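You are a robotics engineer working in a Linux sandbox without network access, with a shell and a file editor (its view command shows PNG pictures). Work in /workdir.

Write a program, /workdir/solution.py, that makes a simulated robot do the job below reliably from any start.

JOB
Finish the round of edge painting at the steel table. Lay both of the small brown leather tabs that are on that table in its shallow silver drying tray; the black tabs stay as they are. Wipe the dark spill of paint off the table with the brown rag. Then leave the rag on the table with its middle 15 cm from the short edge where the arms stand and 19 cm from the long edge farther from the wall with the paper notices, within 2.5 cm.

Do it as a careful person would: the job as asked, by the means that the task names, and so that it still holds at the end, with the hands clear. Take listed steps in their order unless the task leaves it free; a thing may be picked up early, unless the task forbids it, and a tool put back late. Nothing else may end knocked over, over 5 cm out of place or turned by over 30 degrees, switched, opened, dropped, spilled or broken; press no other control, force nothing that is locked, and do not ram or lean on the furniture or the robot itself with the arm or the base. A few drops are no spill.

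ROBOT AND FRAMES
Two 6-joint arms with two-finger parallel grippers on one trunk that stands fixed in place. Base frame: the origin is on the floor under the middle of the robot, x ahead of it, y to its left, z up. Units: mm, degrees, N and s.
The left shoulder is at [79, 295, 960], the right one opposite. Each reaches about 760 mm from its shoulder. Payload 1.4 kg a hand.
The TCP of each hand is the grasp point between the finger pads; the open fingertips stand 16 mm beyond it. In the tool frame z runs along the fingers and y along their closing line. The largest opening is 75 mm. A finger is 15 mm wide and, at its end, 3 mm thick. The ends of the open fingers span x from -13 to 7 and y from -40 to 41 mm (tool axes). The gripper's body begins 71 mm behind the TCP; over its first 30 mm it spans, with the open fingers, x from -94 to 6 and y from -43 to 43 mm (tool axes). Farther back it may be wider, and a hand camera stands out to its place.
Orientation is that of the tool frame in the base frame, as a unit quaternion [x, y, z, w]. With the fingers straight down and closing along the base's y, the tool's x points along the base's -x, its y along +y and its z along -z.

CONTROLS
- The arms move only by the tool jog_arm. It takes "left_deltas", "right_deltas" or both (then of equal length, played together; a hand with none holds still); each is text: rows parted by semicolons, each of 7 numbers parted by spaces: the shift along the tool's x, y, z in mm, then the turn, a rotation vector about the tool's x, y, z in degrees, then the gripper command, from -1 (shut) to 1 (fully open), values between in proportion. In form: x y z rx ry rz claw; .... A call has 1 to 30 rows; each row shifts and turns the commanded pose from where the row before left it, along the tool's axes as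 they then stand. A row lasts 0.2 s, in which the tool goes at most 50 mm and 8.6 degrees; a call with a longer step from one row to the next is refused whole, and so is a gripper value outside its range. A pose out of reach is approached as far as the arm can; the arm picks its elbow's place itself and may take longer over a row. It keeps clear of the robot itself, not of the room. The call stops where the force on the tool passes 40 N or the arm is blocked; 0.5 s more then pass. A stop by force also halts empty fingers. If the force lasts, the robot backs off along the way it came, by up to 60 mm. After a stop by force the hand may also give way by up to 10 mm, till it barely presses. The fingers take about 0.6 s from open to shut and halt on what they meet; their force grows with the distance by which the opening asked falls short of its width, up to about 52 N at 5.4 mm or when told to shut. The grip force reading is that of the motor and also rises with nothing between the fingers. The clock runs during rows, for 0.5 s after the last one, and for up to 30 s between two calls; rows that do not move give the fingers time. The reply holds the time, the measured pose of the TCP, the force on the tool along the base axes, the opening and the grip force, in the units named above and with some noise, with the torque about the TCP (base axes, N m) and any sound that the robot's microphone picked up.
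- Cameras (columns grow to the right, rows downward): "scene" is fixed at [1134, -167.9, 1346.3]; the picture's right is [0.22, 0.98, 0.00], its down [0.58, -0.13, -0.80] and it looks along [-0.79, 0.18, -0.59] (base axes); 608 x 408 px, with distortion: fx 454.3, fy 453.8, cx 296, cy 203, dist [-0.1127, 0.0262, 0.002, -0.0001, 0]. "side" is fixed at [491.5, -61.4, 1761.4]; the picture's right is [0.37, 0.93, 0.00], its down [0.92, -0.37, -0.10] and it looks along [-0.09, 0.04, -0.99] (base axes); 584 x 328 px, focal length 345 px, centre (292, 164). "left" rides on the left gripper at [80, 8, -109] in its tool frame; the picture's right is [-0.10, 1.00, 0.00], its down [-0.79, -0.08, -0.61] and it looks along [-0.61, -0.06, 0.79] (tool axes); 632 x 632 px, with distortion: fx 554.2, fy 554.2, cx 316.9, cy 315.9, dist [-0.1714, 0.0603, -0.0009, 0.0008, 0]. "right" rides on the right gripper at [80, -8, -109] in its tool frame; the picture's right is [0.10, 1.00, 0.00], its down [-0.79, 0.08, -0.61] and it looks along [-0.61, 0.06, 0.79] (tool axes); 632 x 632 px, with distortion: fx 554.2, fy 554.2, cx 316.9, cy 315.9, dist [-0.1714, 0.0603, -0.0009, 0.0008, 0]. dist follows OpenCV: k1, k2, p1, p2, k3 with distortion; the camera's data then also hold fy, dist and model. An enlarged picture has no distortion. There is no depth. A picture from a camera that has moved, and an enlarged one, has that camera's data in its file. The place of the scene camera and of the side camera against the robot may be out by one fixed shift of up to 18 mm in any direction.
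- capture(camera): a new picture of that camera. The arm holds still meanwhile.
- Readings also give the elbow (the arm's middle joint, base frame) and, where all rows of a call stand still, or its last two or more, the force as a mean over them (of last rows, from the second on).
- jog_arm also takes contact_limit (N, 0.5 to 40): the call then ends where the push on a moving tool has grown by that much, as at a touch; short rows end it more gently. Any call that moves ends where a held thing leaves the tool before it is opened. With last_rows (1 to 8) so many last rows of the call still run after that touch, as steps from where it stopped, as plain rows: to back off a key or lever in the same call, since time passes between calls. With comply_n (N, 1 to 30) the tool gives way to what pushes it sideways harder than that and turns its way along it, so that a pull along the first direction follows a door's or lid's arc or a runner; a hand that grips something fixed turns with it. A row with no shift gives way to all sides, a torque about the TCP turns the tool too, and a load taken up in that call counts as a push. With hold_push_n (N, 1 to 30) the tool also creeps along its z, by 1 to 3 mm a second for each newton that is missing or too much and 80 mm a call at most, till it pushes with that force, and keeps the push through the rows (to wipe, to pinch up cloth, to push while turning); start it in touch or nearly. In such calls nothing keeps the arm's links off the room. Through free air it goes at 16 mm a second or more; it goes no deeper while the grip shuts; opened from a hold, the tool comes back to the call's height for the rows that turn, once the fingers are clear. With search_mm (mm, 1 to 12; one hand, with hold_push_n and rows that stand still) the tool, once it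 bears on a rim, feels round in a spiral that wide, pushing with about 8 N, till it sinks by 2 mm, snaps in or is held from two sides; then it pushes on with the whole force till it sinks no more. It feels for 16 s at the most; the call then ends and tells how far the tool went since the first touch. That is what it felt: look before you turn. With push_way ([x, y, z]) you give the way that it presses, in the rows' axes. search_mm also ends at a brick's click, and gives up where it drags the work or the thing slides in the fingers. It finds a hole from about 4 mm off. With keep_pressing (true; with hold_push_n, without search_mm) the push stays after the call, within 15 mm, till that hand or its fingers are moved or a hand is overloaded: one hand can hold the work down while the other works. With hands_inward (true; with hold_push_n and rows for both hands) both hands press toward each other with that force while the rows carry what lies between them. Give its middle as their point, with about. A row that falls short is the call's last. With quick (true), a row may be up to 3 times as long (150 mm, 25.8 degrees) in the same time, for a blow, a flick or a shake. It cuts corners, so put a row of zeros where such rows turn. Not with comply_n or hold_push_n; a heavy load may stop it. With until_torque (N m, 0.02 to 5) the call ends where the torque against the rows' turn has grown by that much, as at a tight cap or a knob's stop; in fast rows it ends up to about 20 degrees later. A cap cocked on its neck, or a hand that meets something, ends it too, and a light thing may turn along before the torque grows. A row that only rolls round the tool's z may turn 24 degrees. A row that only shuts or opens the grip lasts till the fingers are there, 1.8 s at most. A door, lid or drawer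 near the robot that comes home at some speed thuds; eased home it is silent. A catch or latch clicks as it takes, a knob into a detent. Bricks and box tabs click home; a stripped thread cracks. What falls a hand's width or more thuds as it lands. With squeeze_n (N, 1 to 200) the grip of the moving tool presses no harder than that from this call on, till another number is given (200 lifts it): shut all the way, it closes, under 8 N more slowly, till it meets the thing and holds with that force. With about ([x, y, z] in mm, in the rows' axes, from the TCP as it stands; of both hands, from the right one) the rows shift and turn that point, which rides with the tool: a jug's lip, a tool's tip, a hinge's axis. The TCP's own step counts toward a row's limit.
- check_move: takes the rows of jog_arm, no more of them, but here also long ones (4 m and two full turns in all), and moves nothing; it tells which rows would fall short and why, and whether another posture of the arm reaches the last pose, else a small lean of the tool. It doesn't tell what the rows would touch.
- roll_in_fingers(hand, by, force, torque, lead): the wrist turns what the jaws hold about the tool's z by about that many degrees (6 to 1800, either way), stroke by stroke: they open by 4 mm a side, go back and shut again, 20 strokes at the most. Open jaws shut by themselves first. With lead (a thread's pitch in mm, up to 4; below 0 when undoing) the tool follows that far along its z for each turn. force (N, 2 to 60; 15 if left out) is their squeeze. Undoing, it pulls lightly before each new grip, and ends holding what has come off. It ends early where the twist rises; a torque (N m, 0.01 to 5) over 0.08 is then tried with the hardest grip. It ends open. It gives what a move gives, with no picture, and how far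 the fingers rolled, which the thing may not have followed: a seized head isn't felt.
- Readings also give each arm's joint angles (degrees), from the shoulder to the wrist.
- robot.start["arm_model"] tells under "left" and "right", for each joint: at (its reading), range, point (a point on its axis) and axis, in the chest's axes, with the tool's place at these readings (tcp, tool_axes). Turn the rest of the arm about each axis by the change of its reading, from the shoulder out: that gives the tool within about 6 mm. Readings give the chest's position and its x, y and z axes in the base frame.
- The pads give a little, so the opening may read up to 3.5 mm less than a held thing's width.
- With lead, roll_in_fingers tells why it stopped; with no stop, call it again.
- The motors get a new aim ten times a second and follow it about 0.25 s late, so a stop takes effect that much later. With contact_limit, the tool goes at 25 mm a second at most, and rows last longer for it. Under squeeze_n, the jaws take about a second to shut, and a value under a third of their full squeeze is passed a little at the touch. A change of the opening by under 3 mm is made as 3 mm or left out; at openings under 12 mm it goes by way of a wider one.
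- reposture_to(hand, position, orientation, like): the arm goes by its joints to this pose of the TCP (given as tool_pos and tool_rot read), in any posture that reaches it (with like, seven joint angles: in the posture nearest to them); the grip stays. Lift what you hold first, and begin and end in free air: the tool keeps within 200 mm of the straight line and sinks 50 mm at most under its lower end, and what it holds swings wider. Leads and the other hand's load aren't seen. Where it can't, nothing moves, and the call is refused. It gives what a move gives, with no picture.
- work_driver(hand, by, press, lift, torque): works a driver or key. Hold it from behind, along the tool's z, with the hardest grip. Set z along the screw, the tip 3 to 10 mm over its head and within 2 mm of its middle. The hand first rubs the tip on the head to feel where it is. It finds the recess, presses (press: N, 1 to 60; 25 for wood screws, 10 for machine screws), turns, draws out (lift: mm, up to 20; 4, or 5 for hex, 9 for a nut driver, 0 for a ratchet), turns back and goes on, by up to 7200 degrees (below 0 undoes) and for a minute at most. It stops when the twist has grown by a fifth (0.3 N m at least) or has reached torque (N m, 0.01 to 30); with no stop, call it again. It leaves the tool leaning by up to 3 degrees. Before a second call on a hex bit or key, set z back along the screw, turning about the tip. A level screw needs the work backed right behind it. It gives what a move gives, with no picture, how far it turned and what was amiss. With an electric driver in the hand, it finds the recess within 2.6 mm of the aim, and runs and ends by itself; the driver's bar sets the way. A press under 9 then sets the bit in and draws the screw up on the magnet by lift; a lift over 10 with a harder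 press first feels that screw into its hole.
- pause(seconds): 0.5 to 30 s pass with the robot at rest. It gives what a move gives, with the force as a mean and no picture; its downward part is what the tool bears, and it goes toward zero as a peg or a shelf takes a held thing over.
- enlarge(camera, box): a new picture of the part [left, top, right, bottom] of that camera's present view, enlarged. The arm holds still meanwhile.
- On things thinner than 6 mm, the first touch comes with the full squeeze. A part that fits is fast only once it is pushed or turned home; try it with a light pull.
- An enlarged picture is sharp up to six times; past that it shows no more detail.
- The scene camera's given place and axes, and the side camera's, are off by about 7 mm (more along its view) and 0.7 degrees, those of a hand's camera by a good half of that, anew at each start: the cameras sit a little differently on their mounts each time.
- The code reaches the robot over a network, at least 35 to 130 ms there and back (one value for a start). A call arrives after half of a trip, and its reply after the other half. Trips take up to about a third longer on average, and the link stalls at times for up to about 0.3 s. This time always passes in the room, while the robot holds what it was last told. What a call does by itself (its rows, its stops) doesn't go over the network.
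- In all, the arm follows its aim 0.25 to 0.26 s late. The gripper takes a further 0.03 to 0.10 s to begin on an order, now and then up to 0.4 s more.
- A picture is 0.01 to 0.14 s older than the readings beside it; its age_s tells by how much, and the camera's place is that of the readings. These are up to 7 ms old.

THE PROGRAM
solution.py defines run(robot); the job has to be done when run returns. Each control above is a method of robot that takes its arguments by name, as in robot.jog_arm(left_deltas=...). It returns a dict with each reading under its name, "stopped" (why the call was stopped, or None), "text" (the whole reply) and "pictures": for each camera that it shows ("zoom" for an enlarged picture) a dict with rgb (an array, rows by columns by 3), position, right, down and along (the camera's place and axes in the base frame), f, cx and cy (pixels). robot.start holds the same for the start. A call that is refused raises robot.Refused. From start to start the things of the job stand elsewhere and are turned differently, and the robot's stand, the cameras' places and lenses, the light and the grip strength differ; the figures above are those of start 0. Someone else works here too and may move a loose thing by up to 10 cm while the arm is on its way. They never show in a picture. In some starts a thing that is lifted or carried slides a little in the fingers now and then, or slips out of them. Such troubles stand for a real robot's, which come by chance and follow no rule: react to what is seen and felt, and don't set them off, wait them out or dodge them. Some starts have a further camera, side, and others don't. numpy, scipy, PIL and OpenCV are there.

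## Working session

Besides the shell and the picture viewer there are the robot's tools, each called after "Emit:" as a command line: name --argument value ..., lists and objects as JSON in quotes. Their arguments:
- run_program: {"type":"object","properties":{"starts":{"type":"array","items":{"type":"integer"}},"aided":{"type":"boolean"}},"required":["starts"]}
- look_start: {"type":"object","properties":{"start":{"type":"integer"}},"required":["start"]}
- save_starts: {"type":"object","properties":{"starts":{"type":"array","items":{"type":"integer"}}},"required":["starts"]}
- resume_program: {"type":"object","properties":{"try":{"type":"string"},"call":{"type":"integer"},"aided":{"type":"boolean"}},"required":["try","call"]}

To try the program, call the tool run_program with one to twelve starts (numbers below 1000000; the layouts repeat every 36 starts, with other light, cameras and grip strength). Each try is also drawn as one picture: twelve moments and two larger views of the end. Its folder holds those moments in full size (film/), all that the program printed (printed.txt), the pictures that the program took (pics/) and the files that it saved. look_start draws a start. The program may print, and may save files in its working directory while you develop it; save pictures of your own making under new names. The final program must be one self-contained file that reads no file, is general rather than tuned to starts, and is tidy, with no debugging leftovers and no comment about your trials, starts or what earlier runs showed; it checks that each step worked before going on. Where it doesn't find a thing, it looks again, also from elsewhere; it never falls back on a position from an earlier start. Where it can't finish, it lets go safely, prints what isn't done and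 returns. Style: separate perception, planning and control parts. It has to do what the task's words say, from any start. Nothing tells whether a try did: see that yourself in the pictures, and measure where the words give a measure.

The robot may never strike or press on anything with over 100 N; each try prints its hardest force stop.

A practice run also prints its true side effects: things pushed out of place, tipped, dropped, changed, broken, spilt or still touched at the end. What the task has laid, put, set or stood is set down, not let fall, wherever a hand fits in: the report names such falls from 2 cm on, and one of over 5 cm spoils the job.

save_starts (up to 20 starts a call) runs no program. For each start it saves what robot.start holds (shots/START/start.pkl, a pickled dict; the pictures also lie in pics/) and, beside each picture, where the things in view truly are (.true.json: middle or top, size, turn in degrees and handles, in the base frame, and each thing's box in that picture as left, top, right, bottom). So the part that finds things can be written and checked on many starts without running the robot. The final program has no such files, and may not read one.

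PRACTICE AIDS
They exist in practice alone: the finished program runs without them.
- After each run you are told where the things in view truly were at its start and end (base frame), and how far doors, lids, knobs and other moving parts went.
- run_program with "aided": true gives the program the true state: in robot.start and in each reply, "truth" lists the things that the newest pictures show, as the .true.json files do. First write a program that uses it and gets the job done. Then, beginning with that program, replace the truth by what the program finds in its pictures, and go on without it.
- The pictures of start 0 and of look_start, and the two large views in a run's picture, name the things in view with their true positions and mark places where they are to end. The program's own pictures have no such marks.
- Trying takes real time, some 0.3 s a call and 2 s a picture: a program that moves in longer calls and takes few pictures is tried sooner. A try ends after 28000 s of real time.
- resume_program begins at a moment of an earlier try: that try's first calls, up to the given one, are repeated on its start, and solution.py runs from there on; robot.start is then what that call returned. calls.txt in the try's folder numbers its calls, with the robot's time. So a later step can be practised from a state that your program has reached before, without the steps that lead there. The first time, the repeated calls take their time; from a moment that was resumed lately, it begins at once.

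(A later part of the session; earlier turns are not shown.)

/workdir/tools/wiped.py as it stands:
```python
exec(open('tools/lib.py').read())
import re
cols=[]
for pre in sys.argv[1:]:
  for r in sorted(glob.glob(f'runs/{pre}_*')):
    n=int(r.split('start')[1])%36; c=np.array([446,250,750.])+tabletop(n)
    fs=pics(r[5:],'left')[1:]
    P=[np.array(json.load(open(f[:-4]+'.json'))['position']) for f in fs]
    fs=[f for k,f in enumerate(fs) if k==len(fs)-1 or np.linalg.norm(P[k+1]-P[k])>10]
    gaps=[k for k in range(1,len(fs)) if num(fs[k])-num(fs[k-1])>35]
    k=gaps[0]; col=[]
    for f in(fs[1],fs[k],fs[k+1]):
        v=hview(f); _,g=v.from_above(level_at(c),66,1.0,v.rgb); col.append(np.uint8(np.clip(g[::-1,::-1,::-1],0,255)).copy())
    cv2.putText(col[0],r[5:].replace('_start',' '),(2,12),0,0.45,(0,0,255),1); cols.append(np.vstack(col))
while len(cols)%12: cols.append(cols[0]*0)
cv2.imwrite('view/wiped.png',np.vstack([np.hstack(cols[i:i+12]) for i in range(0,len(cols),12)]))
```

Emit:
run_program --starts '[27000,27111,27222,27333,27444,27555,27666,27777,27888,27999,28110,28221]'

```text
start 27000: the program ran to its end; ended at 344 s after 375 calls; force stops 0; side effects: none; picture: runs/086_start27000/film.png
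truly, at the start (base frame, mm): leather tab middle [392.0, -85.0, 751.0], turned -90.0 degrees; drying tray middle [600.0, -245.0, 758.0], turned 0.0 degrees; leather tab middle [410.0, -10.0, 751.0], turned 156.0 degrees; wiping rag middle [436.0, 143.0, 760.0], its own corners [[357.0, 187.0, 759.0], [362.0, 91.0, 762.0], [510.0, 70.0, 757.0], [502.0, 163.0, 760.0]], 39% lying open; steel table top [930.0, 80.0, 750.0], turned -90.0 degrees; pink paint box flap middle [364.0, -152.0, 807.0], turned to -0.0 degrees (shut 0.0, open 115.0); leather tab middle [340.0, -68.0, 751.0], turned -58.0 degrees; edge paint box middle [360.0, -194.0, 788.0], turned -95.0 degrees; pink box roller middle [358.0, -224.0, 794.0], turned to 0.0 degrees (shut 0.0, open 360.0); leather tab middle [419.0, -96.0, 754.0], turned -45.0 degrees; leather tab middle [432.0, -76.0, 759.0], turned 2.0 degrees; leather tab middle [324.0, 7.0, 751.0], turned -88.0 degrees; leather tab middle [423.0, -82.0, 753.0], turned -13.0 degrees; leather tab middle [429.0, -78.0, 755.0], turned -7.0 degrees; leather tab middle [425.0, -118.0, 755.0], turned -63.0 degrees; leather tab middle [370.0, 3.0, 751.0], turned -68.0 degrees
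truly, at the end (base frame, mm): leather tab middle [633.0, -247.0, 753.0], turned -90.0 degrees; drying tray middle [600.0, -245.0, 758.0], turned 0.0 degrees; leather tab middle [563.0, -247.0, 753.0], turned -173.0 degrees; wiping rag middle [444.0, 269.0, 760.0], its own corners [[370.0, 318.0, 760.0], [370.0, 217.0, 760.0], [515.0, 196.0, 766.0], [511.0, 287.0, 759.0]], 40% lying open; steel table top [930.0, 80.0, 750.0], turned -90.0 degrees; pink box roller middle [358.0, -224.0, 794.0], turned to 0.0 degrees (shut 0.0, open 360.0); edge paint box middle [360.0, -194.0, 788.0], turned -95.0 degrees; round bamboo stand middle [374.0, -199.0, 759.0], turned -90.0 degrees; pink paint box flap middle [364.0, -152.0, 807.0], turned to -0.0 degrees (shut 0.0, open 115.0); leather tab middle [444.0, -137.0, 755.0], turned -35.0 degrees; leather tab middle [460.0, -144.0, 761.0], turned 11.0 degrees; leather tab middle [484.0, -164.0, 753.0], turned -30.0 degrees; leather tab middle [425.0, -118.0, 755.0], turned -63.0 degrees; leather tab middle [473.0, -146.0, 759.0], turned -12.0 degrees; leather tab middle [466.0, -124.0, 759.0], turned -11.0 degrees; leather tab middle [340.0, -68.0, 751.0], turned -58.0 degrees
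truly, parts that move: pink paint box flap turns from 0 (shut) to 115 (open) degrees: -0 at the start, -0 to -0 on the way, -0 at the end; pink box roller turns from 0 (shut) to 360 (open) degrees: 0 at the start, 0 to 0 on the way, 0 at the end
Done.

start 27111: the program ran to its end; ended at 408 s after 412 calls; force stops 0; side effects: none; picture: runs/086_start27111/film.png
truly, at the start (base frame, mm): leather tab middle [329.0, -135.0, 751.0], turned 94.0 degrees; drying tray middle [550.0, -295.0, 758.0], turned 0.0 degrees; leather tab middle [372.0, -65.0, 751.0], turned -90.0 degrees; wiping rag middle [386.0, 93.0, 760.0], its own corners [[307.0, 137.0, 759.0], [312.0, 41.0, 762.0], [460.0, 20.0, 757.0], [452.0, 113.0, 760.0]], 39% lying open; steel table top [880.0, 30.0, 750.0], turned -90.0 degrees; pink paint box flap middle [314.0, -202.0, 807.0], turned to -0.0 degrees (shut 0.0, open 115.0); leather tab middle [290.0, -118.0, 751.0], turned -58.0 degrees; edge paint box middle [310.0, -244.0, 788.0], turned -95.0 degrees; leather tab middle [382.0, -126.0, 759.0], turned 2.0 degrees; leather tab middle [369.0, -146.0, 754.0], turned -45.0 degrees; leather tab middle [379.0, -128.0, 755.0], turned -7.0 degrees; leather tab middle [373.0, -132.0, 753.0], turned -13.0 degrees; leather tab middle [376.0, -102.0, 754.0], turned 37.0 degrees; leather tab middle [393.0, -149.0, 759.0], turned -43.0 degrees; leather tab middle [391.0, -95.0, 758.0], turned 54.0 degrees; leather tab middle [375.0, -168.0, 755.0], turned -63.0 degrees
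truly, at the end (base frame, mm): leather tab middle [568.0, -294.0, 753.0], turned 89.0 degrees; drying tray middle [550.0, -295.0, 758.0], turned 0.0 degrees; leather tab middle [510.0, -301.0, 753.0], turned 178.0 degrees; wiping rag middle [399.0, 220.0, 760.0], its own corners [[327.0, 269.0, 760.0], [324.0, 169.0, 762.0], [470.0, 147.0, 763.0], [466.0, 240.0, 759.0]], 40% lying open; steel table top [880.0, 30.0, 750.0], turned -90.0 degrees; pink box roller middle [308.0, -274.0, 794.0], turned to 0.0 degrees (shut 0.0, open 360.0); edge paint box middle [310.0, -244.0, 788.0], turned -95.0 degrees; pink paint box flap middle [314.0, -202.0, 807.0], turned to -0.0 degrees (shut 0.0, open 115.0); round bamboo stand middle [324.0, -249.0, 759.0], turned -90.0 degrees; leather tab middle [410.0, -194.0, 761.0], turned 11.0 degrees; leather tab middle [394.0, -186.0, 755.0], turned -35.0 degrees; leather tab middle [420.0, -203.0, 753.0], turned 18.0 degrees; leather tab middle [434.0, -214.0, 753.0], turned -30.0 degrees; leather tab middle [423.0, -196.0, 759.0], turned -12.0 degrees; leather tab middle [375.0, -168.0, 755.0], turned -63.0 degrees; leather tab middle [389.0, -173.0, 752.0], turned 10.0 degrees
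truly, parts that move: pink paint box flap turns from 0 (shut) to 115 (open) degrees: -0 at the start, -0 to -0 on the way, -0 at the end; pink box roller turns from 0 (shut) to 360 (open) degrees: 0 at the start, 0 to 0 on the way, 0 at the end
Tabs: the fingers missed the tab.
Done.

start 27222: the program ran to its end; ended at 344 s after 420 calls; force stops 0; side effects: none; picture: runs/086_start27222/film.png
truly, at the start (base frame, mm): leather tab middle [442.0, -35.0, 751.0], turned -90.0 degrees; drying tray middle [650.0, -195.0, 758.0], turned 0.0 degrees; leather tab middle [472.0, 35.0, 751.0], turned -90.0 degrees; wiping rag middle [486.0, 193.0, 760.0], its own corners [[407.0, 237.0, 759.0], [412.0, 141.0, 762.0], [560.0, 120.0, 757.0], [552.0, 213.0, 760.0]], 39% lying open; steel table top [980.0, 130.0, 750.0], turned -90.0 degrees; leather tab middle [374.0, 57.0, 751.0], turned -88.0 degrees; leather tab middle [397.0, 64.0, 751.0], turned -66.0 degrees; leather tab middle [420.0, 53.0, 751.0], turned -68.0 degrees; pink box roller middle [408.0, -174.0, 794.0], turned to 0.0 degrees (shut 0.0, open 360.0); leather tab middle [489.0, 77.0, 751.0], turned -40.0 degrees; leather tab middle [497.0, 64.0, 753.0], turned -79.0 degrees; edge paint box middle [410.0, -144.0, 788.0], turned -95.0 degrees; leather tab middle [549.0, 126.0, 751.0], turned -45.0 degrees; leather tab middle [520.0, 75.0, 752.0], turned 75.0 degrees; leather tab middle [532.0, 80.0, 754.0], turned 33.0 degrees; leather tab middle [390.0, -18.0, 751.0], turned -58.0 degrees
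truly, at the end (base frame, mm): leather tab middle [611.0, -195.0, 753.0], turned -79.0 degrees; drying tray middle [644.0, -196.0, 758.0], turned 0.0 degrees; leather tab middle [673.0, -192.0, 753.0], turned -170.0 degrees; wiping rag middle [495.0, 323.0, 760.0], its own corners [[425.0, 376.0, 759.0], [417.0, 278.0, 762.0], [561.0, 246.0, 763.0], [562.0, 338.0, 759.0]], 40% lying open; steel table top [980.0, 130.0, 750.0], turned -90.0 degrees; pink box roller middle [408.0, -174.0, 794.0], turned to 0.0 degrees (shut 0.0, open 360.0); edge paint box middle [410.0, -144.0, 788.0], turned -95.0 degrees; round bamboo stand middle [424.0, -149.0, 759.0], turned -90.0 degrees; pink paint box flap middle [414.0, -102.0, 807.0], turned to -0.0 degrees (shut 0.0, open 115.0); leather tab middle [374.0, 57.0, 751.0], turned -88.0 degrees; leather tab middle [397.0, 64.0, 751.0], turned -66.0 degrees
truly, parts that move: pink box roller turns from 0 (shut) to 360 (open) degrees: 0 at the start, 0 to 0 on the way, 0 at the end; pink paint box flap turns from 0 (shut) to 115 (open) degrees: -0 at the start, -0 to -0 on the way, -0 at the end
Done.

start 27333: the program ran to its end; ended at 431 s after 484 calls; force stops 0; side effects: none; picture: runs/086_start27333/film.png
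truly, at the start (base frame, mm): leather tab middle [372.0, -31.0, 751.0], turned -72.0 degrees; drying tray middle [600.0, -195.0, 758.0], turned 0.0 degrees; leather tab middle [422.0, 35.0, 751.0], turned -90.0 degrees; wiping rag middle [436.0, 193.0, 760.0], its own corners [[357.0, 237.0, 759.0], [362.0, 141.0, 762.0], [510.0, 120.0, 757.0], [502.0, 213.0, 760.0]], 39% lying open; steel table top [930.0, 130.0, 750.0], turned -90.0 degrees; pink paint box flap middle [364.0, -102.0, 807.0], turned to -0.0 degrees (shut 0.0, open 115.0); leather tab middle [340.0, -18.0, 751.0], turned -58.0 degrees; edge paint box middle [360.0, -144.0, 788.0], turned -95.0 degrees; leather tab middle [324.0, 57.0, 751.0], turned -88.0 degrees; leather tab middle [347.0, 64.0, 751.0], turned -66.0 degrees; pink box roller middle [358.0, -174.0, 794.0], turned to 0.0 degrees (shut 0.0, open 360.0); leather tab middle [370.0, 53.0, 751.0], turned -68.0 degrees; leather tab middle [419.0, -46.0, 754.0], turned -45.0 degrees; leather tab middle [423.0, -32.0, 753.0], turned -13.0 degrees; leather tab middle [432.0, -26.0, 759.0], turned 2.0 degrees; leather tab middle [429.0, -28.0, 755.0], turned -7.0 degrees
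truly, at the end (base frame, mm): leather tab middle [569.0, -193.0, 753.0], turned -166.0 degrees; drying tray middle [600.0, -195.0, 758.0], turned 0.0 degrees; leather tab middle [638.0, -200.0, 753.0], turned -80.0 degrees; wiping rag middle [446.0, 319.0, 760.0], its own corners [[373.0, 368.0, 759.0], [372.0, 267.0, 760.0], [517.0, 247.0, 766.0], [513.0, 338.0, 759.0]], 40% lying open; steel table top [930.0, 130.0, 750.0], turned -90.0 degrees; pink box roller middle [358.0, -174.0, 794.0], turned to 0.0 degrees (shut 0.0, open 360.0); edge paint box middle [360.0, -144.0, 788.0], turned -95.0 degrees; round bamboo stand middle [374.0, -149.0, 759.0], turned -90.0 degrees; pink paint box flap middle [364.0, -102.0, 807.0], turned to -0.0 degrees (shut 0.0, open 115.0); leather tab middle [347.0, 64.0, 751.0], turned -66.0 degrees; leather tab middle [324.0, 57.0, 751.0], turned -88.0 degrees; leather tab middle [460.0, -94.0, 761.0], turned 11.0 degrees; leather tab middle [370.0, 53.0, 751.0], turned -68.0 degrees; leather tab middle [444.0, -86.0, 755.0], turned -35.0 degrees; leather tab middle [484.0, -114.0, 753.0], turned -30.0 degrees; leather tab middle [499.0, 124.0, 751.0], turned -43.0 degrees
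truly, parts that move: pink paint box flap turns from 0 (shut) to 115 (open) degrees: -0 at the start, -0 to -0 on the way, -0 at the end; pink box roller turns from 0 (shut) to 360 (open) degrees: 0 at the start, 0 to 0 on the way, 0 at the end
Tabs: the fingers missed the tab.
Done.

start 27444: the program ran to its end; ended at 322 s after 380 calls; force stops 0; side effects: none; picture: runs/086_start27444/film.png
truly, at the start (base frame, mm): leather tab middle [442.0, -135.0, 751.0], turned -90.0 degrees; drying tray middle [650.0, -295.0, 758.0], turned 0.0 degrees; leather tab middle [466.0, -58.0, 751.0], turned 145.0 degrees; wiping rag middle [486.0, 93.0, 760.0], its own corners [[407.0, 137.0, 759.0], [412.0, 41.0, 762.0], [560.0, 20.0, 757.0], [552.0, 113.0, 760.0]], 39% lying open; steel table top [980.0, 30.0, 750.0], turned -90.0 degrees; leather tab middle [374.0, -43.0, 751.0], turned -88.0 degrees; leather tab middle [396.0, -36.0, 751.0], turned -66.0 degrees; pink box roller middle [408.0, -274.0, 794.0], turned to 0.0 degrees (shut 0.0, open 360.0); leather tab middle [420.0, -47.0, 751.0], turned -68.0 degrees; edge paint box middle [410.0, -244.0, 788.0], turned -95.0 degrees; leather tab middle [489.0, -23.0, 751.0], turned -40.0 degrees; leather tab middle [497.0, -36.0, 753.0], turned -79.0 degrees; round bamboo stand middle [424.0, -249.0, 759.0], turned -90.0 degrees; pink paint box flap middle [414.0, -202.0, 807.0], turned to -0.0 degrees (shut 0.0, open 115.0); leather tab middle [549.0, 26.0, 751.0], turned -45.0 degrees; leather tab middle [520.0, -25.0, 752.0], turned 75.0 degrees
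truly, at the end (base frame, mm): leather tab middle [666.0, -288.0, 753.0], turned -90.0 degrees; drying tray middle [650.0, -295.0, 758.0], turned 0.0 degrees; leather tab middle [600.0, -293.0, 753.0], turned 180.0 degrees; wiping rag middle [495.0, 222.0, 760.0], its own corners [[421.0, 268.0, 759.0], [422.0, 166.0, 757.0], [569.0, 152.0, 764.0], [563.0, 244.0, 759.0]], 40% lying open; steel table top [980.0, 30.0, 750.0], turned -90.0 degrees; pink box roller middle [408.0, -274.0, 794.0], turned to 0.0 degrees (shut 0.0, open 360.0); edge paint box middle [410.0, -244.0, 788.0], turned -95.0 degrees; pink paint box flap middle [414.0, -202.0, 807.0], turned to -0.0 degrees (shut 0.0, open 115.0); round bamboo stand middle [424.0, -249.0, 759.0], turned -90.0 degrees; leather tab middle [390.0, -118.0, 751.0], turned -58.0 degrees; leather tab middle [494.0, -187.0, 755.0], turned -35.0 degrees; leather tab middle [475.0, -168.0, 755.0], turned -63.0 degrees; leather tab middle [510.0, -194.0, 761.0], turned 11.0 degrees; leather tab middle [489.0, -173.0, 752.0], turned 10.0 degrees; leather tab middle [520.0, -203.0, 753.0], turned 18.0 degrees; leather tab middle [523.0, -196.0, 759.0], turned -12.0 degrees
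truly, parts that move: pink box roller turns from 0 (shut) to 360 (open) degrees: 0 at the start, 0 to 0 on the way, 0 at the end; pink paint box flap turns from 0 (shut) to 115 (open) degrees: -0 at the start, -0 to -0 on the way, -0 at the end
Done.

start 27555: the program ran to its end; ended at 400 s after 418 calls; force stops 0; side effects: none; picture: runs/086_start27555/film.png
truly, at the start (base frame, mm): leather tab middle [324.0, -137.0, 751.0], turned 134.0 degrees; drying tray middle [550.0, -295.0, 758.0], turned 0.0 degrees; leather tab middle [372.0, -65.0, 751.0], turned -90.0 degrees; wiping rag middle [386.0, 93.0, 760.0], its own corners [[307.0, 137.0, 759.0], [312.0, 41.0, 762.0], [460.0, 20.0, 757.0], [452.0, 113.0, 760.0]], 39% lying open; steel table top [880.0, 30.0, 750.0], turned -90.0 degrees; pink paint box flap middle [314.0, -202.0, 807.0], turned to -0.0 degrees (shut 0.0, open 115.0); leather tab middle [290.0, -118.0, 751.0], turned -58.0 degrees; leather tab middle [382.0, -126.0, 759.0], turned 2.0 degrees; leather tab middle [369.0, -146.0, 754.0], turned -45.0 degrees; leather tab middle [379.0, -128.0, 755.0], turned -7.0 degrees; leather tab middle [376.0, -102.0, 754.0], turned 37.0 degrees; leather tab middle [373.0, -132.0, 753.0], turned -13.0 degrees; leather tab middle [391.0, -95.0, 758.0], turned 54.0 degrees; leather tab middle [377.0, -108.0, 751.0], turned 51.0 degrees; leather tab middle [393.0, -149.0, 759.0], turned -43.0 degrees; edge paint box middle [310.0, -244.0, 788.0], turned -95.0 degrees
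truly, at the end (base frame, mm): leather tab middle [582.0, -294.0, 753.0], turned 177.0 degrees; drying tray middle [550.0, -295.0, 758.0], turned 0.0 degrees; leather tab middle [520.0, -299.0, 753.0], turned 176.0 degrees; wiping rag middle [398.0, 222.0, 760.0], its own corners [[327.0, 273.0, 759.0], [321.0, 172.0, 765.0], [465.0, 146.0, 763.0], [466.0, 238.0, 759.0]], 40% lying open; steel table top [880.0, 30.0, 750.0], turned -90.0 degrees; pink box roller middle [308.0, -274.0, 794.0], turned to 0.0 degrees (shut 0.0, open 360.0); edge paint box middle [310.0, -244.0, 788.0], turned -95.0 degrees; pink paint box flap middle [314.0, -202.0, 807.0], turned to -0.0 degrees (shut 0.0, open 115.0); round bamboo stand middle [324.0, -249.0, 759.0], turned -90.0 degrees; leather tab middle [410.0, -194.0, 761.0], turned 11.0 degrees; leather tab middle [394.0, -186.0, 755.0], turned -35.0 degrees; leather tab middle [420.0, -203.0, 753.0], turned 18.0 degrees; leather tab middle [434.0, -214.0, 753.0], turned -30.0 degrees; leather tab middle [423.0, -196.0, 759.0], turned -12.0 degrees; leather tab middle [375.0, -168.0, 755.0], turned -63.0 degrees; leather tab middle [389.0, -173.0, 752.0], turned 10.0 degrees
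truly, parts that move: pink paint box flap turns from 0 (shut) to 115 (open) degrees: -0 at the start, -0 to -0 on the way, -0 at the end; pink box roller turns from 0 (shut) to 360 (open) degrees: 0 at the start, 0 to 0 on the way, 0 at the end
Tabs: the fingers missed the tab.
Done.

start 27666: the program ran to its end; ended at 364 s after 390 calls; force stops 0; side effects: none; picture: runs/086_start27666/film.png
truly, at the start (base frame, mm): leather tab middle [323.0, -75.0, 751.0], turned -168.0 degrees; drying tray middle [550.0, -245.0, 758.0], turned 0.0 degrees; leather tab middle [372.0, -15.0, 751.0], turned -90.0 degrees; wiping rag middle [386.0, 143.0, 760.0], its own corners [[307.0, 187.0, 759.0], [312.0, 91.0, 762.0], [460.0, 70.0, 757.0], [452.0, 163.0, 760.0]], 39% lying open; steel table top [880.0, 80.0, 750.0], turned -90.0 degrees; pink paint box flap middle [314.0, -152.0, 807.0], turned to -0.0 degrees (shut 0.0, open 115.0); edge paint box middle [310.0, -194.0, 788.0], turned -95.0 degrees; pink box roller middle [308.0, -224.0, 794.0], turned to 0.0 degrees (shut 0.0, open 360.0); leather tab middle [369.0, -96.0, 754.0], turned -45.0 degrees; leather tab middle [290.0, -68.0, 751.0], turned -58.0 degrees; leather tab middle [375.0, -118.0, 755.0], turned -63.0 degrees; leather tab middle [382.0, -75.0, 759.0], turned 2.0 degrees; leather tab middle [393.0, -98.0, 759.0], turned -43.0 degrees; leather tab middle [379.0, -78.0, 755.0], turned -7.0 degrees; leather tab middle [373.0, -82.0, 753.0], turned -13.0 degrees; leather tab middle [391.0, -95.0, 756.0], turned 31.0 degrees
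truly, at the end (base frame, mm): leather tab middle [578.0, -238.0, 753.0], turned -175.0 degrees; drying tray middle [551.0, -245.0, 758.0], turned 0.0 degrees; leather tab middle [511.0, -232.0, 753.0], turned -175.0 degrees; wiping rag middle [401.0, 271.0, 760.0], its own corners [[326.0, 318.0, 759.0], [326.0, 219.0, 762.0], [473.0, 199.0, 761.0], [467.0, 291.0, 759.0]], 40% lying open; steel table top [880.0, 80.0, 750.0], turned -90.0 degrees; pink box roller middle [308.0, -224.0, 794.0], turned to 0.0 degrees (shut 0.0, open 360.0); edge paint box middle [310.0, -194.0, 788.0], turned -95.0 degrees; round bamboo stand middle [324.0, -198.0, 759.0], turned -90.0 degrees; pink paint box flap middle [314.0, -152.0, 807.0], turned to -0.0 degrees (shut 0.0, open 115.0); leather tab middle [410.0, -144.0, 761.0], turned 11.0 degrees; leather tab middle [434.0, -164.0, 753.0], turned -30.0 degrees; leather tab middle [420.0, -153.0, 753.0], turned 18.0 degrees; leather tab middle [394.0, -136.0, 755.0], turned -35.0 degrees; leather tab middle [423.0, -146.0, 759.0], turned -12.0 degrees; leather tab middle [375.0, -118.0, 755.0], turned -63.0 degrees; leather tab middle [389.0, -123.0, 752.0], turned 10.0 degrees
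truly, parts that move: pink paint box flap turns from 0 (shut) to 115 (open) degrees: -0 at the start, -0 to -0 on the way, -0 at the end; pink box roller turns from 0 (shut) to 360 (open) degrees: 0 at the start, 0 to 0 on the way, 0 at the end
Done.

start 27777: the program ran to its end; ended at 362 s after 424 calls; force stops 0; side effects: none; picture: runs/086_start27777/film.png
truly, at the start (base frame, mm): leather tab middle [392.0, -135.0, 751.0], turned -90.0 degrees; drying tray middle [600.0, -295.0, 758.0], turned 0.0 degrees; leather tab middle [422.0, -65.0, 751.0], turned -90.0 degrees; wiping rag middle [436.0, 93.0, 760.0], its own corners [[357.0, 137.0, 759.0], [362.0, 41.0, 762.0], [510.0, 20.0, 757.0], [502.0, 113.0, 760.0]], 39% lying open; steel table top [930.0, 30.0, 750.0], turned -90.0 degrees; pink paint box flap middle [364.0, -202.0, 807.0], turned to -0.0 degrees (shut 0.0, open 115.0); leather tab middle [340.0, -118.0, 751.0], turned -58.0 degrees; edge paint box middle [360.0, -244.0, 788.0], turned -95.0 degrees; pink box roller middle [358.0, -274.0, 794.0], turned to 0.0 degrees (shut 0.0, open 360.0); leather tab middle [324.0, -43.0, 751.0], turned -88.0 degrees; leather tab middle [499.0, 26.0, 751.0], turned -45.0 degrees; leather tab middle [346.0, -36.0, 751.0], turned -66.0 degrees; leather tab middle [439.0, -23.0, 751.0], turned -40.0 degrees; leather tab middle [370.0, -47.0, 751.0], turned -68.0 degrees; leather tab middle [419.0, -146.0, 754.0], turned -45.0 degrees; leather tab middle [432.0, -126.0, 759.0], turned 2.0 degrees
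truly, at the end (base frame, mm): leather tab middle [632.0, -295.0, 753.0], turned -90.0 degrees; drying tray middle [600.0, -295.0, 758.0], turned 0.0 degrees; leather tab middle [561.0, -291.0, 753.0], turned -177.0 degrees; wiping rag middle [451.0, 221.0, 760.0], its own corners [[378.0, 270.0, 759.0], [375.0, 169.0, 760.0], [522.0, 148.0, 757.0], [520.0, 239.0, 759.0]], 40% lying open; steel table top [930.0, 30.0, 750.0], turned -90.0 degrees; pink box roller middle [358.0, -274.0, 794.0], turned to 0.0 degrees (shut 0.0, open 360.0); edge paint box middle [360.0, -244.0, 788.0], turned -95.0 degrees; pink paint box flap middle [364.0, -202.0, 807.0], turned to -0.0 degrees (shut 0.0, open 115.0); round bamboo stand middle [374.0, -249.0, 759.0], turned -90.0 degrees; leather tab middle [444.0, -187.0, 755.0], turned -35.0 degrees; leather tab middle [460.0, -194.0, 761.0], turned 11.0 degrees; leather tab middle [425.0, -168.0, 755.0], turned -63.0 degrees; leather tab middle [439.0, -173.0, 752.0], turned 10.0 degrees; leather tab middle [484.0, -214.0, 753.0], turned -30.0 degrees; leather tab middle [473.0, -196.0, 759.0], turned -12.0 degrees; leather tab middle [340.0, -118.0, 751.0], turned -58.0 degrees
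truly, parts that move: pink paint box flap turns from 0 (shut) to 115 (open) degrees: -0 at the start, -0 to -0 on the way, -0 at the end; pink box roller turns from 0 (shut) to 360 (open) degrees: 0 at the start, 0 to 0 on the way, 0 at the end
Done.

start 27888: the program ran to its end; ended at 341 s after 374 calls; force stops 0; side effects: none; picture: runs/086_start27888/film.png
truly, at the start (base frame, mm): leather tab middle [442.0, -135.0, 751.0], turned -90.0 degrees; drying tray middle [650.0, -295.0, 758.0], turned 0.0 degrees; leather tab middle [472.0, -65.0, 751.0], turned -90.0 degrees; wiping rag middle [486.0, 93.0, 760.0], its own corners [[407.0, 137.0, 759.0], [412.0, 41.0, 762.0], [560.0, 20.0, 757.0], [552.0, 113.0, 760.0]], 39% lying open; steel table top [980.0, 30.0, 750.0], turned -90.0 degrees; leather tab middle [374.0, -43.0, 751.0], turned -88.0 degrees; pink box roller middle [408.0, -274.0, 794.0], turned to 0.0 degrees (shut 0.0, open 360.0); leather tab middle [396.0, -36.0, 751.0], turned -66.0 degrees; leather tab middle [420.0, -47.0, 751.0], turned -68.0 degrees; edge paint box middle [410.0, -244.0, 788.0], turned -95.0 degrees; pink paint box flap middle [414.0, -202.0, 807.0], turned to -0.0 degrees (shut 0.0, open 115.0); leather tab middle [390.0, -118.0, 751.0], turned -58.0 degrees; round bamboo stand middle [424.0, -248.0, 759.0], turned -90.0 degrees; leather tab middle [489.0, -22.0, 751.0], turned -40.0 degrees; leather tab middle [497.0, -36.0, 753.0], turned -79.0 degrees; leather tab middle [520.0, -25.0, 752.0], turned 75.0 degrees
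truly, at the end (base frame, mm): leather tab middle [688.0, -294.0, 753.0], turned -91.0 degrees; drying tray middle [644.0, -295.0, 758.0], turned 0.0 degrees; leather tab middle [616.0, -296.0, 753.0], turned -180.0 degrees; wiping rag middle [500.0, 224.0, 760.0], its own corners [[429.0, 274.0, 759.0], [422.0, 174.0, 762.0], [566.0, 148.0, 766.0], [569.0, 239.0, 759.0]], 40% lying open; steel table top [980.0, 30.0, 750.0], turned -90.0 degrees; pink box roller middle [408.0, -274.0, 794.0], turned to 0.0 degrees (shut 0.0, open 360.0); edge paint box middle [410.0, -244.0, 788.0], turned -95.0 degrees; pink paint box flap middle [414.0, -202.0, 807.0], turned to -0.0 degrees (shut 0.0, open 115.0); round bamboo stand middle [424.0, -248.0, 759.0], turned -90.0 degrees; leather tab middle [390.0, -118.0, 751.0], turned -58.0 degrees; leather tab middle [494.0, -186.0, 755.0], turned -35.0 degrees; leather tab middle [475.0, -168.0, 755.0], turned -63.0 degrees; leather tab middle [510.0, -194.0, 761.0], turned 11.0 degrees; leather tab middle [489.0, -173.0, 752.0], turned 10.0 degrees; leather tab middle [523.0, -196.0, 759.0], turned -12.0 degrees; leather tab middle [469.0, -146.0, 754.0], turned -45.0 degrees
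truly, parts that move: pink box roller turns from 0 (shut) to 360 (open) degrees: 0 at the start, 0 to 0 on the way, 0 at the end; pink paint box flap turns from 0 (shut) to 115 (open) degrees: -0 at the start, -0 to -0 on the way, -0 at the end
Done.

start 27999: the program ran to its end; ended at 376 s after 405 calls; force stops 0; side effects: none; picture: runs/086_start27999/film.png
truly, at the start (base frame, mm): leather tab middle [392.0, -135.0, 751.0], turned -90.0 degrees; drying tray middle [600.0, -295.0, 758.0], turned 0.0 degrees; leather tab middle [422.0, -65.0, 751.0], turned -90.0 degrees; wiping rag middle [436.0, 93.0, 760.0], its own corners [[357.0, 137.0, 759.0], [362.0, 41.0, 762.0], [510.0, 20.0, 757.0], [502.0, 113.0, 760.0]], 39% lying open; steel table top [930.0, 30.0, 750.0], turned -90.0 degrees; pink paint box flap middle [364.0, -202.0, 807.0], turned to -0.0 degrees (shut 0.0, open 115.0); edge paint box middle [360.0, -244.0, 788.0], turned -95.0 degrees; pink box roller middle [358.0, -274.0, 794.0], turned to 0.0 degrees (shut 0.0, open 360.0); leather tab middle [340.0, -118.0, 751.0], turned -58.0 degrees; leather tab middle [324.0, -43.0, 751.0], turned -88.0 degrees; round bamboo stand middle [374.0, -249.0, 759.0], turned -90.0 degrees; leather tab middle [419.0, -146.0, 754.0], turned -45.0 degrees; leather tab middle [346.0, -36.0, 751.0], turned -66.0 degrees; leather tab middle [432.0, -126.0, 759.0], turned 2.0 degrees; leather tab middle [425.0, -168.0, 755.0], turned -63.0 degrees; leather tab middle [370.0, -47.0, 751.0], turned -68.0 degrees
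truly, at the end (base frame, mm): leather tab middle [624.0, -290.0, 753.0], turned -89.0 degrees; drying tray middle [600.0, -295.0, 758.0], turned 0.0 degrees; leather tab middle [553.0, -293.0, 753.0], turned -179.0 degrees; wiping rag middle [446.0, 225.0, 760.0], its own corners [[376.0, 278.0, 759.0], [369.0, 176.0, 758.0], [513.0, 149.0, 765.0], [515.0, 240.0, 759.0]], 41% lying open; steel table top [930.0, 30.0, 750.0], turned -90.0 degrees; pink box roller middle [358.0, -274.0, 794.0], turned to 0.0 degrees (shut 0.0, open 360.0); edge paint box middle [360.0, -244.0, 788.0], turned -95.0 degrees; pink paint box flap middle [364.0, -202.0, 807.0], turned to -0.0 degrees (shut 0.0, open 115.0); round bamboo stand middle [374.0, -249.0, 759.0], turned -90.0 degrees; leather tab middle [444.0, -187.0, 755.0], turned -35.0 degrees; leather tab middle [460.0, -194.0, 761.0], turned 11.0 degrees; leather tab middle [425.0, -168.0, 755.0], turned -63.0 degrees; leather tab middle [439.0, -173.0, 752.0], turned 10.0 degrees; leather tab middle [484.0, -214.0, 753.0], turned -30.0 degrees; leather tab middle [473.0, -196.0, 759.0], turned -12.0 degrees; leather tab middle [340.0, -118.0, 751.0], turned -58.0 degrees
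truly, parts that move: pink paint box flap turns from 0 (shut) to 115 (open) degrees: -0 at the start, -0 to -0 on the way, -0 at the end; pink box roller turns from 0 (shut) to 360 (open) degrees: 0 at the start, 0 to 0 on the way, 0 at the end
Done.

start 28110: the program ran to its end; ended at 364 s after 375 calls; force stops 0; side effects: none; picture: runs/086_start28110/film.png
truly, at the start (base frame, mm): leather tab middle [392.0, -85.0, 751.0], turned -90.0 degrees; drying tray middle [600.0, -245.0, 758.0], turned 0.0 degrees; leather tab middle [422.0, -15.0, 751.0], turned -90.0 degrees; wiping rag middle [436.0, 143.0, 760.0], its own corners [[357.0, 187.0, 759.0], [362.0, 91.0, 762.0], [510.0, 70.0, 757.0], [502.0, 163.0, 760.0]], 39% lying open; steel table top [930.0, 80.0, 750.0], turned -90.0 degrees; pink paint box flap middle [364.0, -152.0, 807.0], turned to -0.0 degrees (shut 0.0, open 115.0); edge paint box middle [360.0, -194.0, 788.0], turned -95.0 degrees; pink box roller middle [358.0, -224.0, 794.0], turned to 0.0 degrees (shut 0.0, open 360.0); leather tab middle [340.0, -68.0, 751.0], turned -58.0 degrees; round bamboo stand middle [374.0, -199.0, 759.0], turned -90.0 degrees; leather tab middle [419.0, -96.0, 754.0], turned -45.0 degrees; leather tab middle [425.0, -118.0, 755.0], turned -63.0 degrees; leather tab middle [423.0, -82.0, 753.0], turned -13.0 degrees; leather tab middle [432.0, -76.0, 759.0], turned 2.0 degrees; leather tab middle [429.0, -78.0, 755.0], turned -7.0 degrees; leather tab middle [443.0, -99.0, 759.0], turned -43.0 degrees
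truly, at the end (base frame, mm): leather tab middle [631.0, -238.0, 753.0], turned -87.0 degrees; drying tray middle [600.0, -245.0, 758.0], turned 0.0 degrees; leather tab middle [560.0, -243.0, 753.0], turned -176.0 degrees; wiping rag middle [447.0, 271.0, 760.0], its own corners [[375.0, 321.0, 760.0], [370.0, 221.0, 760.0], [516.0, 196.0, 765.0], [515.0, 287.0, 759.0]], 40% lying open; steel table top [930.0, 80.0, 750.0], turned -90.0 degrees; pink box roller middle [358.0, -224.0, 794.0], turned to 0.0 degrees (shut 0.0, open 360.0); edge paint box middle [360.0, -194.0, 788.0], turned -95.0 degrees; round bamboo stand middle [374.0, -199.0, 759.0], turned -90.0 degrees; pink paint box flap middle [364.0, -152.0, 807.0], turned to -0.0 degrees (shut 0.0, open 115.0); leather tab middle [444.0, -137.0, 755.0], turned -35.0 degrees; leather tab middle [460.0, -144.0, 761.0], turned 11.0 degrees; leather tab middle [470.0, -153.0, 753.0], turned 18.0 degrees; leather tab middle [484.0, -164.0, 753.0], turned -30.0 degrees; leather tab middle [425.0, -118.0, 755.0], turned -63.0 degrees; leather tab middle [473.0, -146.0, 759.0], turned -12.0 degrees; leather tab middle [475.0, -136.0, 755.0], turned -127.0 degrees
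truly, parts that move: pink paint box flap turns from 0 (shut) to 115 (open) degrees: -0 at the start, -0 to -0 on the way, -0 at the end; pink box roller turns from 0 (shut) to 360 (open) degrees: 0 at the start, 0 to 0 on the way, 0 at the end
Done.

start 28221: the program ran to its end; ended at 340 s after 386 calls; force stops 0; side effects: none; picture: runs/086_start28221/film.png
truly, at the start (base frame, mm): leather tab middle [392.0, -85.0, 751.0], turned -90.0 degrees; drying tray middle [600.0, -245.0, 758.0], turned 0.0 degrees; leather tab middle [422.0, -15.0, 751.0], turned -90.0 degrees; wiping rag middle [436.0, 143.0, 760.0], its own corners [[357.0, 187.0, 759.0], [362.0, 91.0, 762.0], [510.0, 70.0, 757.0], [502.0, 163.0, 760.0]], 39% lying open; steel table top [930.0, 80.0, 750.0], turned -90.0 degrees; pink paint box flap middle [364.0, -152.0, 807.0], turned to -0.0 degrees (shut 0.0, open 115.0); leather tab middle [340.0, -68.0, 751.0], turned -58.0 degrees; leather tab middle [324.0, 7.0, 751.0], turned -88.0 degrees; edge paint box middle [360.0, -194.0, 788.0], turned -95.0 degrees; leather tab middle [347.0, 14.0, 751.0], turned -66.0 degrees; pink box roller middle [358.0, -224.0, 794.0], turned to 0.0 degrees (shut 0.0, open 360.0); leather tab middle [370.0, 3.0, 751.0], turned -68.0 degrees; leather tab middle [419.0, -96.0, 754.0], turned -45.0 degrees; leather tab middle [423.0, -82.0, 753.0], turned -13.0 degrees; leather tab middle [432.0, -76.0, 759.0], turned 2.0 degrees; leather tab middle [426.0, -52.0, 754.0], turned 37.0 degrees
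truly, at the end (base frame, mm): leather tab middle [613.0, -243.0, 753.0], turned -87.0 degrees; drying tray middle [600.0, -245.0, 758.0], turned 0.0 degrees; leather tab middle [558.0, -252.0, 753.0], turned -178.0 degrees; wiping rag middle [447.0, 272.0, 760.0], its own corners [[373.0, 317.0, 759.0], [373.0, 218.0, 763.0], [521.0, 202.0, 761.0], [513.0, 294.0, 759.0]], 40% lying open; steel table top [930.0, 80.0, 750.0], turned -90.0 degrees; pink box roller middle [358.0, -224.0, 794.0], turned to 0.0 degrees (shut 0.0, open 360.0); edge paint box middle [360.0, -194.0, 788.0], turned -95.0 degrees; round bamboo stand middle [374.0, -199.0, 759.0], turned -90.0 degrees; pink paint box flap middle [364.0, -152.0, 807.0], turned to -0.0 degrees (shut 0.0, open 115.0); leather tab middle [444.0, -137.0, 755.0], turned -35.0 degrees; leather tab middle [460.0, -144.0, 761.0], turned 11.0 degrees; leather tab middle [470.0, -153.0, 753.0], turned 18.0 degrees; leather tab middle [484.0, -164.0, 753.0], turned -30.0 degrees; leather tab middle [425.0, -118.0, 755.0], turned -63.0 degrees; leather tab middle [473.0, -146.0, 759.0], turned -12.0 degrees; leather tab middle [439.0, -123.0, 752.0], turned 10.0 degrees
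truly, parts that move: pink paint box flap turns from 0 (shut) to 115 (open) degrees: -0 at the start, -0 to -0 on the way, -0 at the end; pink box roller turns from 0 (shut) to 360 (open) degrees: 0 at the start, 0 to 0 on the way, 0 at the end
Done.
```

```bash
cd /workdir && python3 tools/wiped.py 086 && cmp solution.py exp/final_081.py && echo same
```

```text
same
```

View /workdir/view/wiped.png

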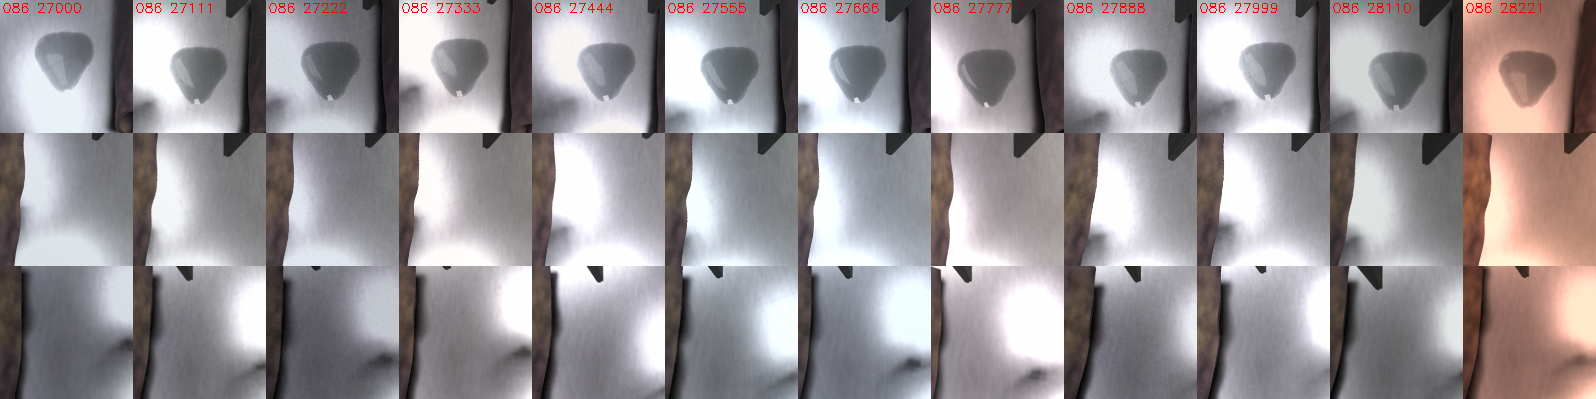

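View /workdir/runs/086_start27333/film.png

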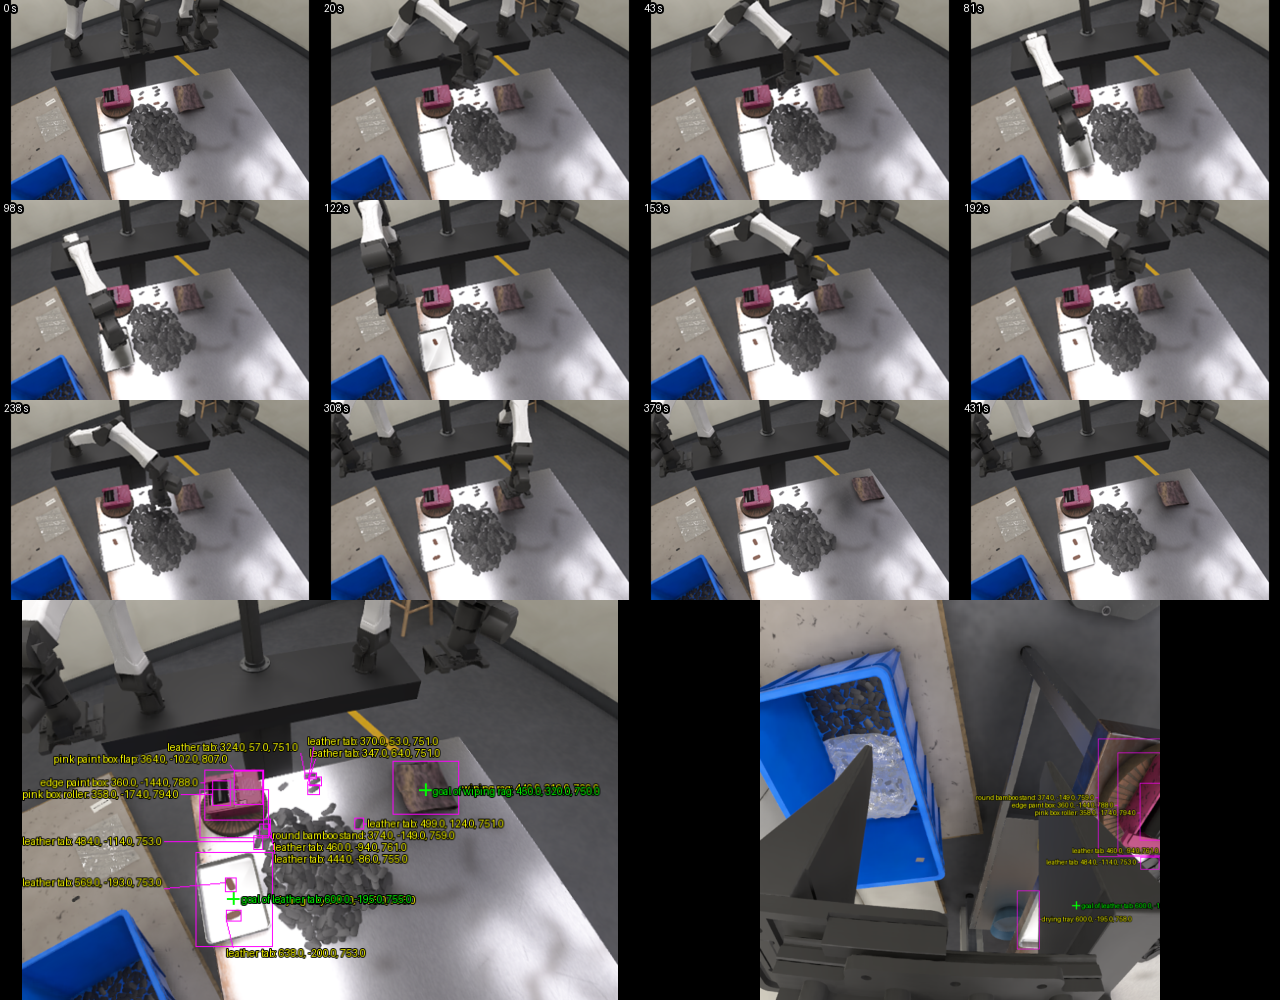

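```bash
cd /workdir && cmp solution.py exp/final_081.py && echo identical && python3 -m py_compile solution.py && echo compiles && wc -l solution.py && echo "--- imports" && grep -nE '^(import|from) ' solution.py && echo "--- file access / aids / leftovers" && (grep -nE 'open\(|np\.load|pickle|imread|imwrite|\.save\(|truth|TODO|DEBUG' solution.py || echo none)
```

```text
identical
compiles
1371 solution.py
--- imports
5:from dataclasses import dataclass, replace
7:import cv2
8:import numpy as np
9:from scipy.ndimage import map_coordinates
10:from scipy.optimize import least_squares
11:from scipy.spatial import ConvexHull
12:from scipy.spatial.transform import Rotation
--- file access / aids / leftovers
none
```

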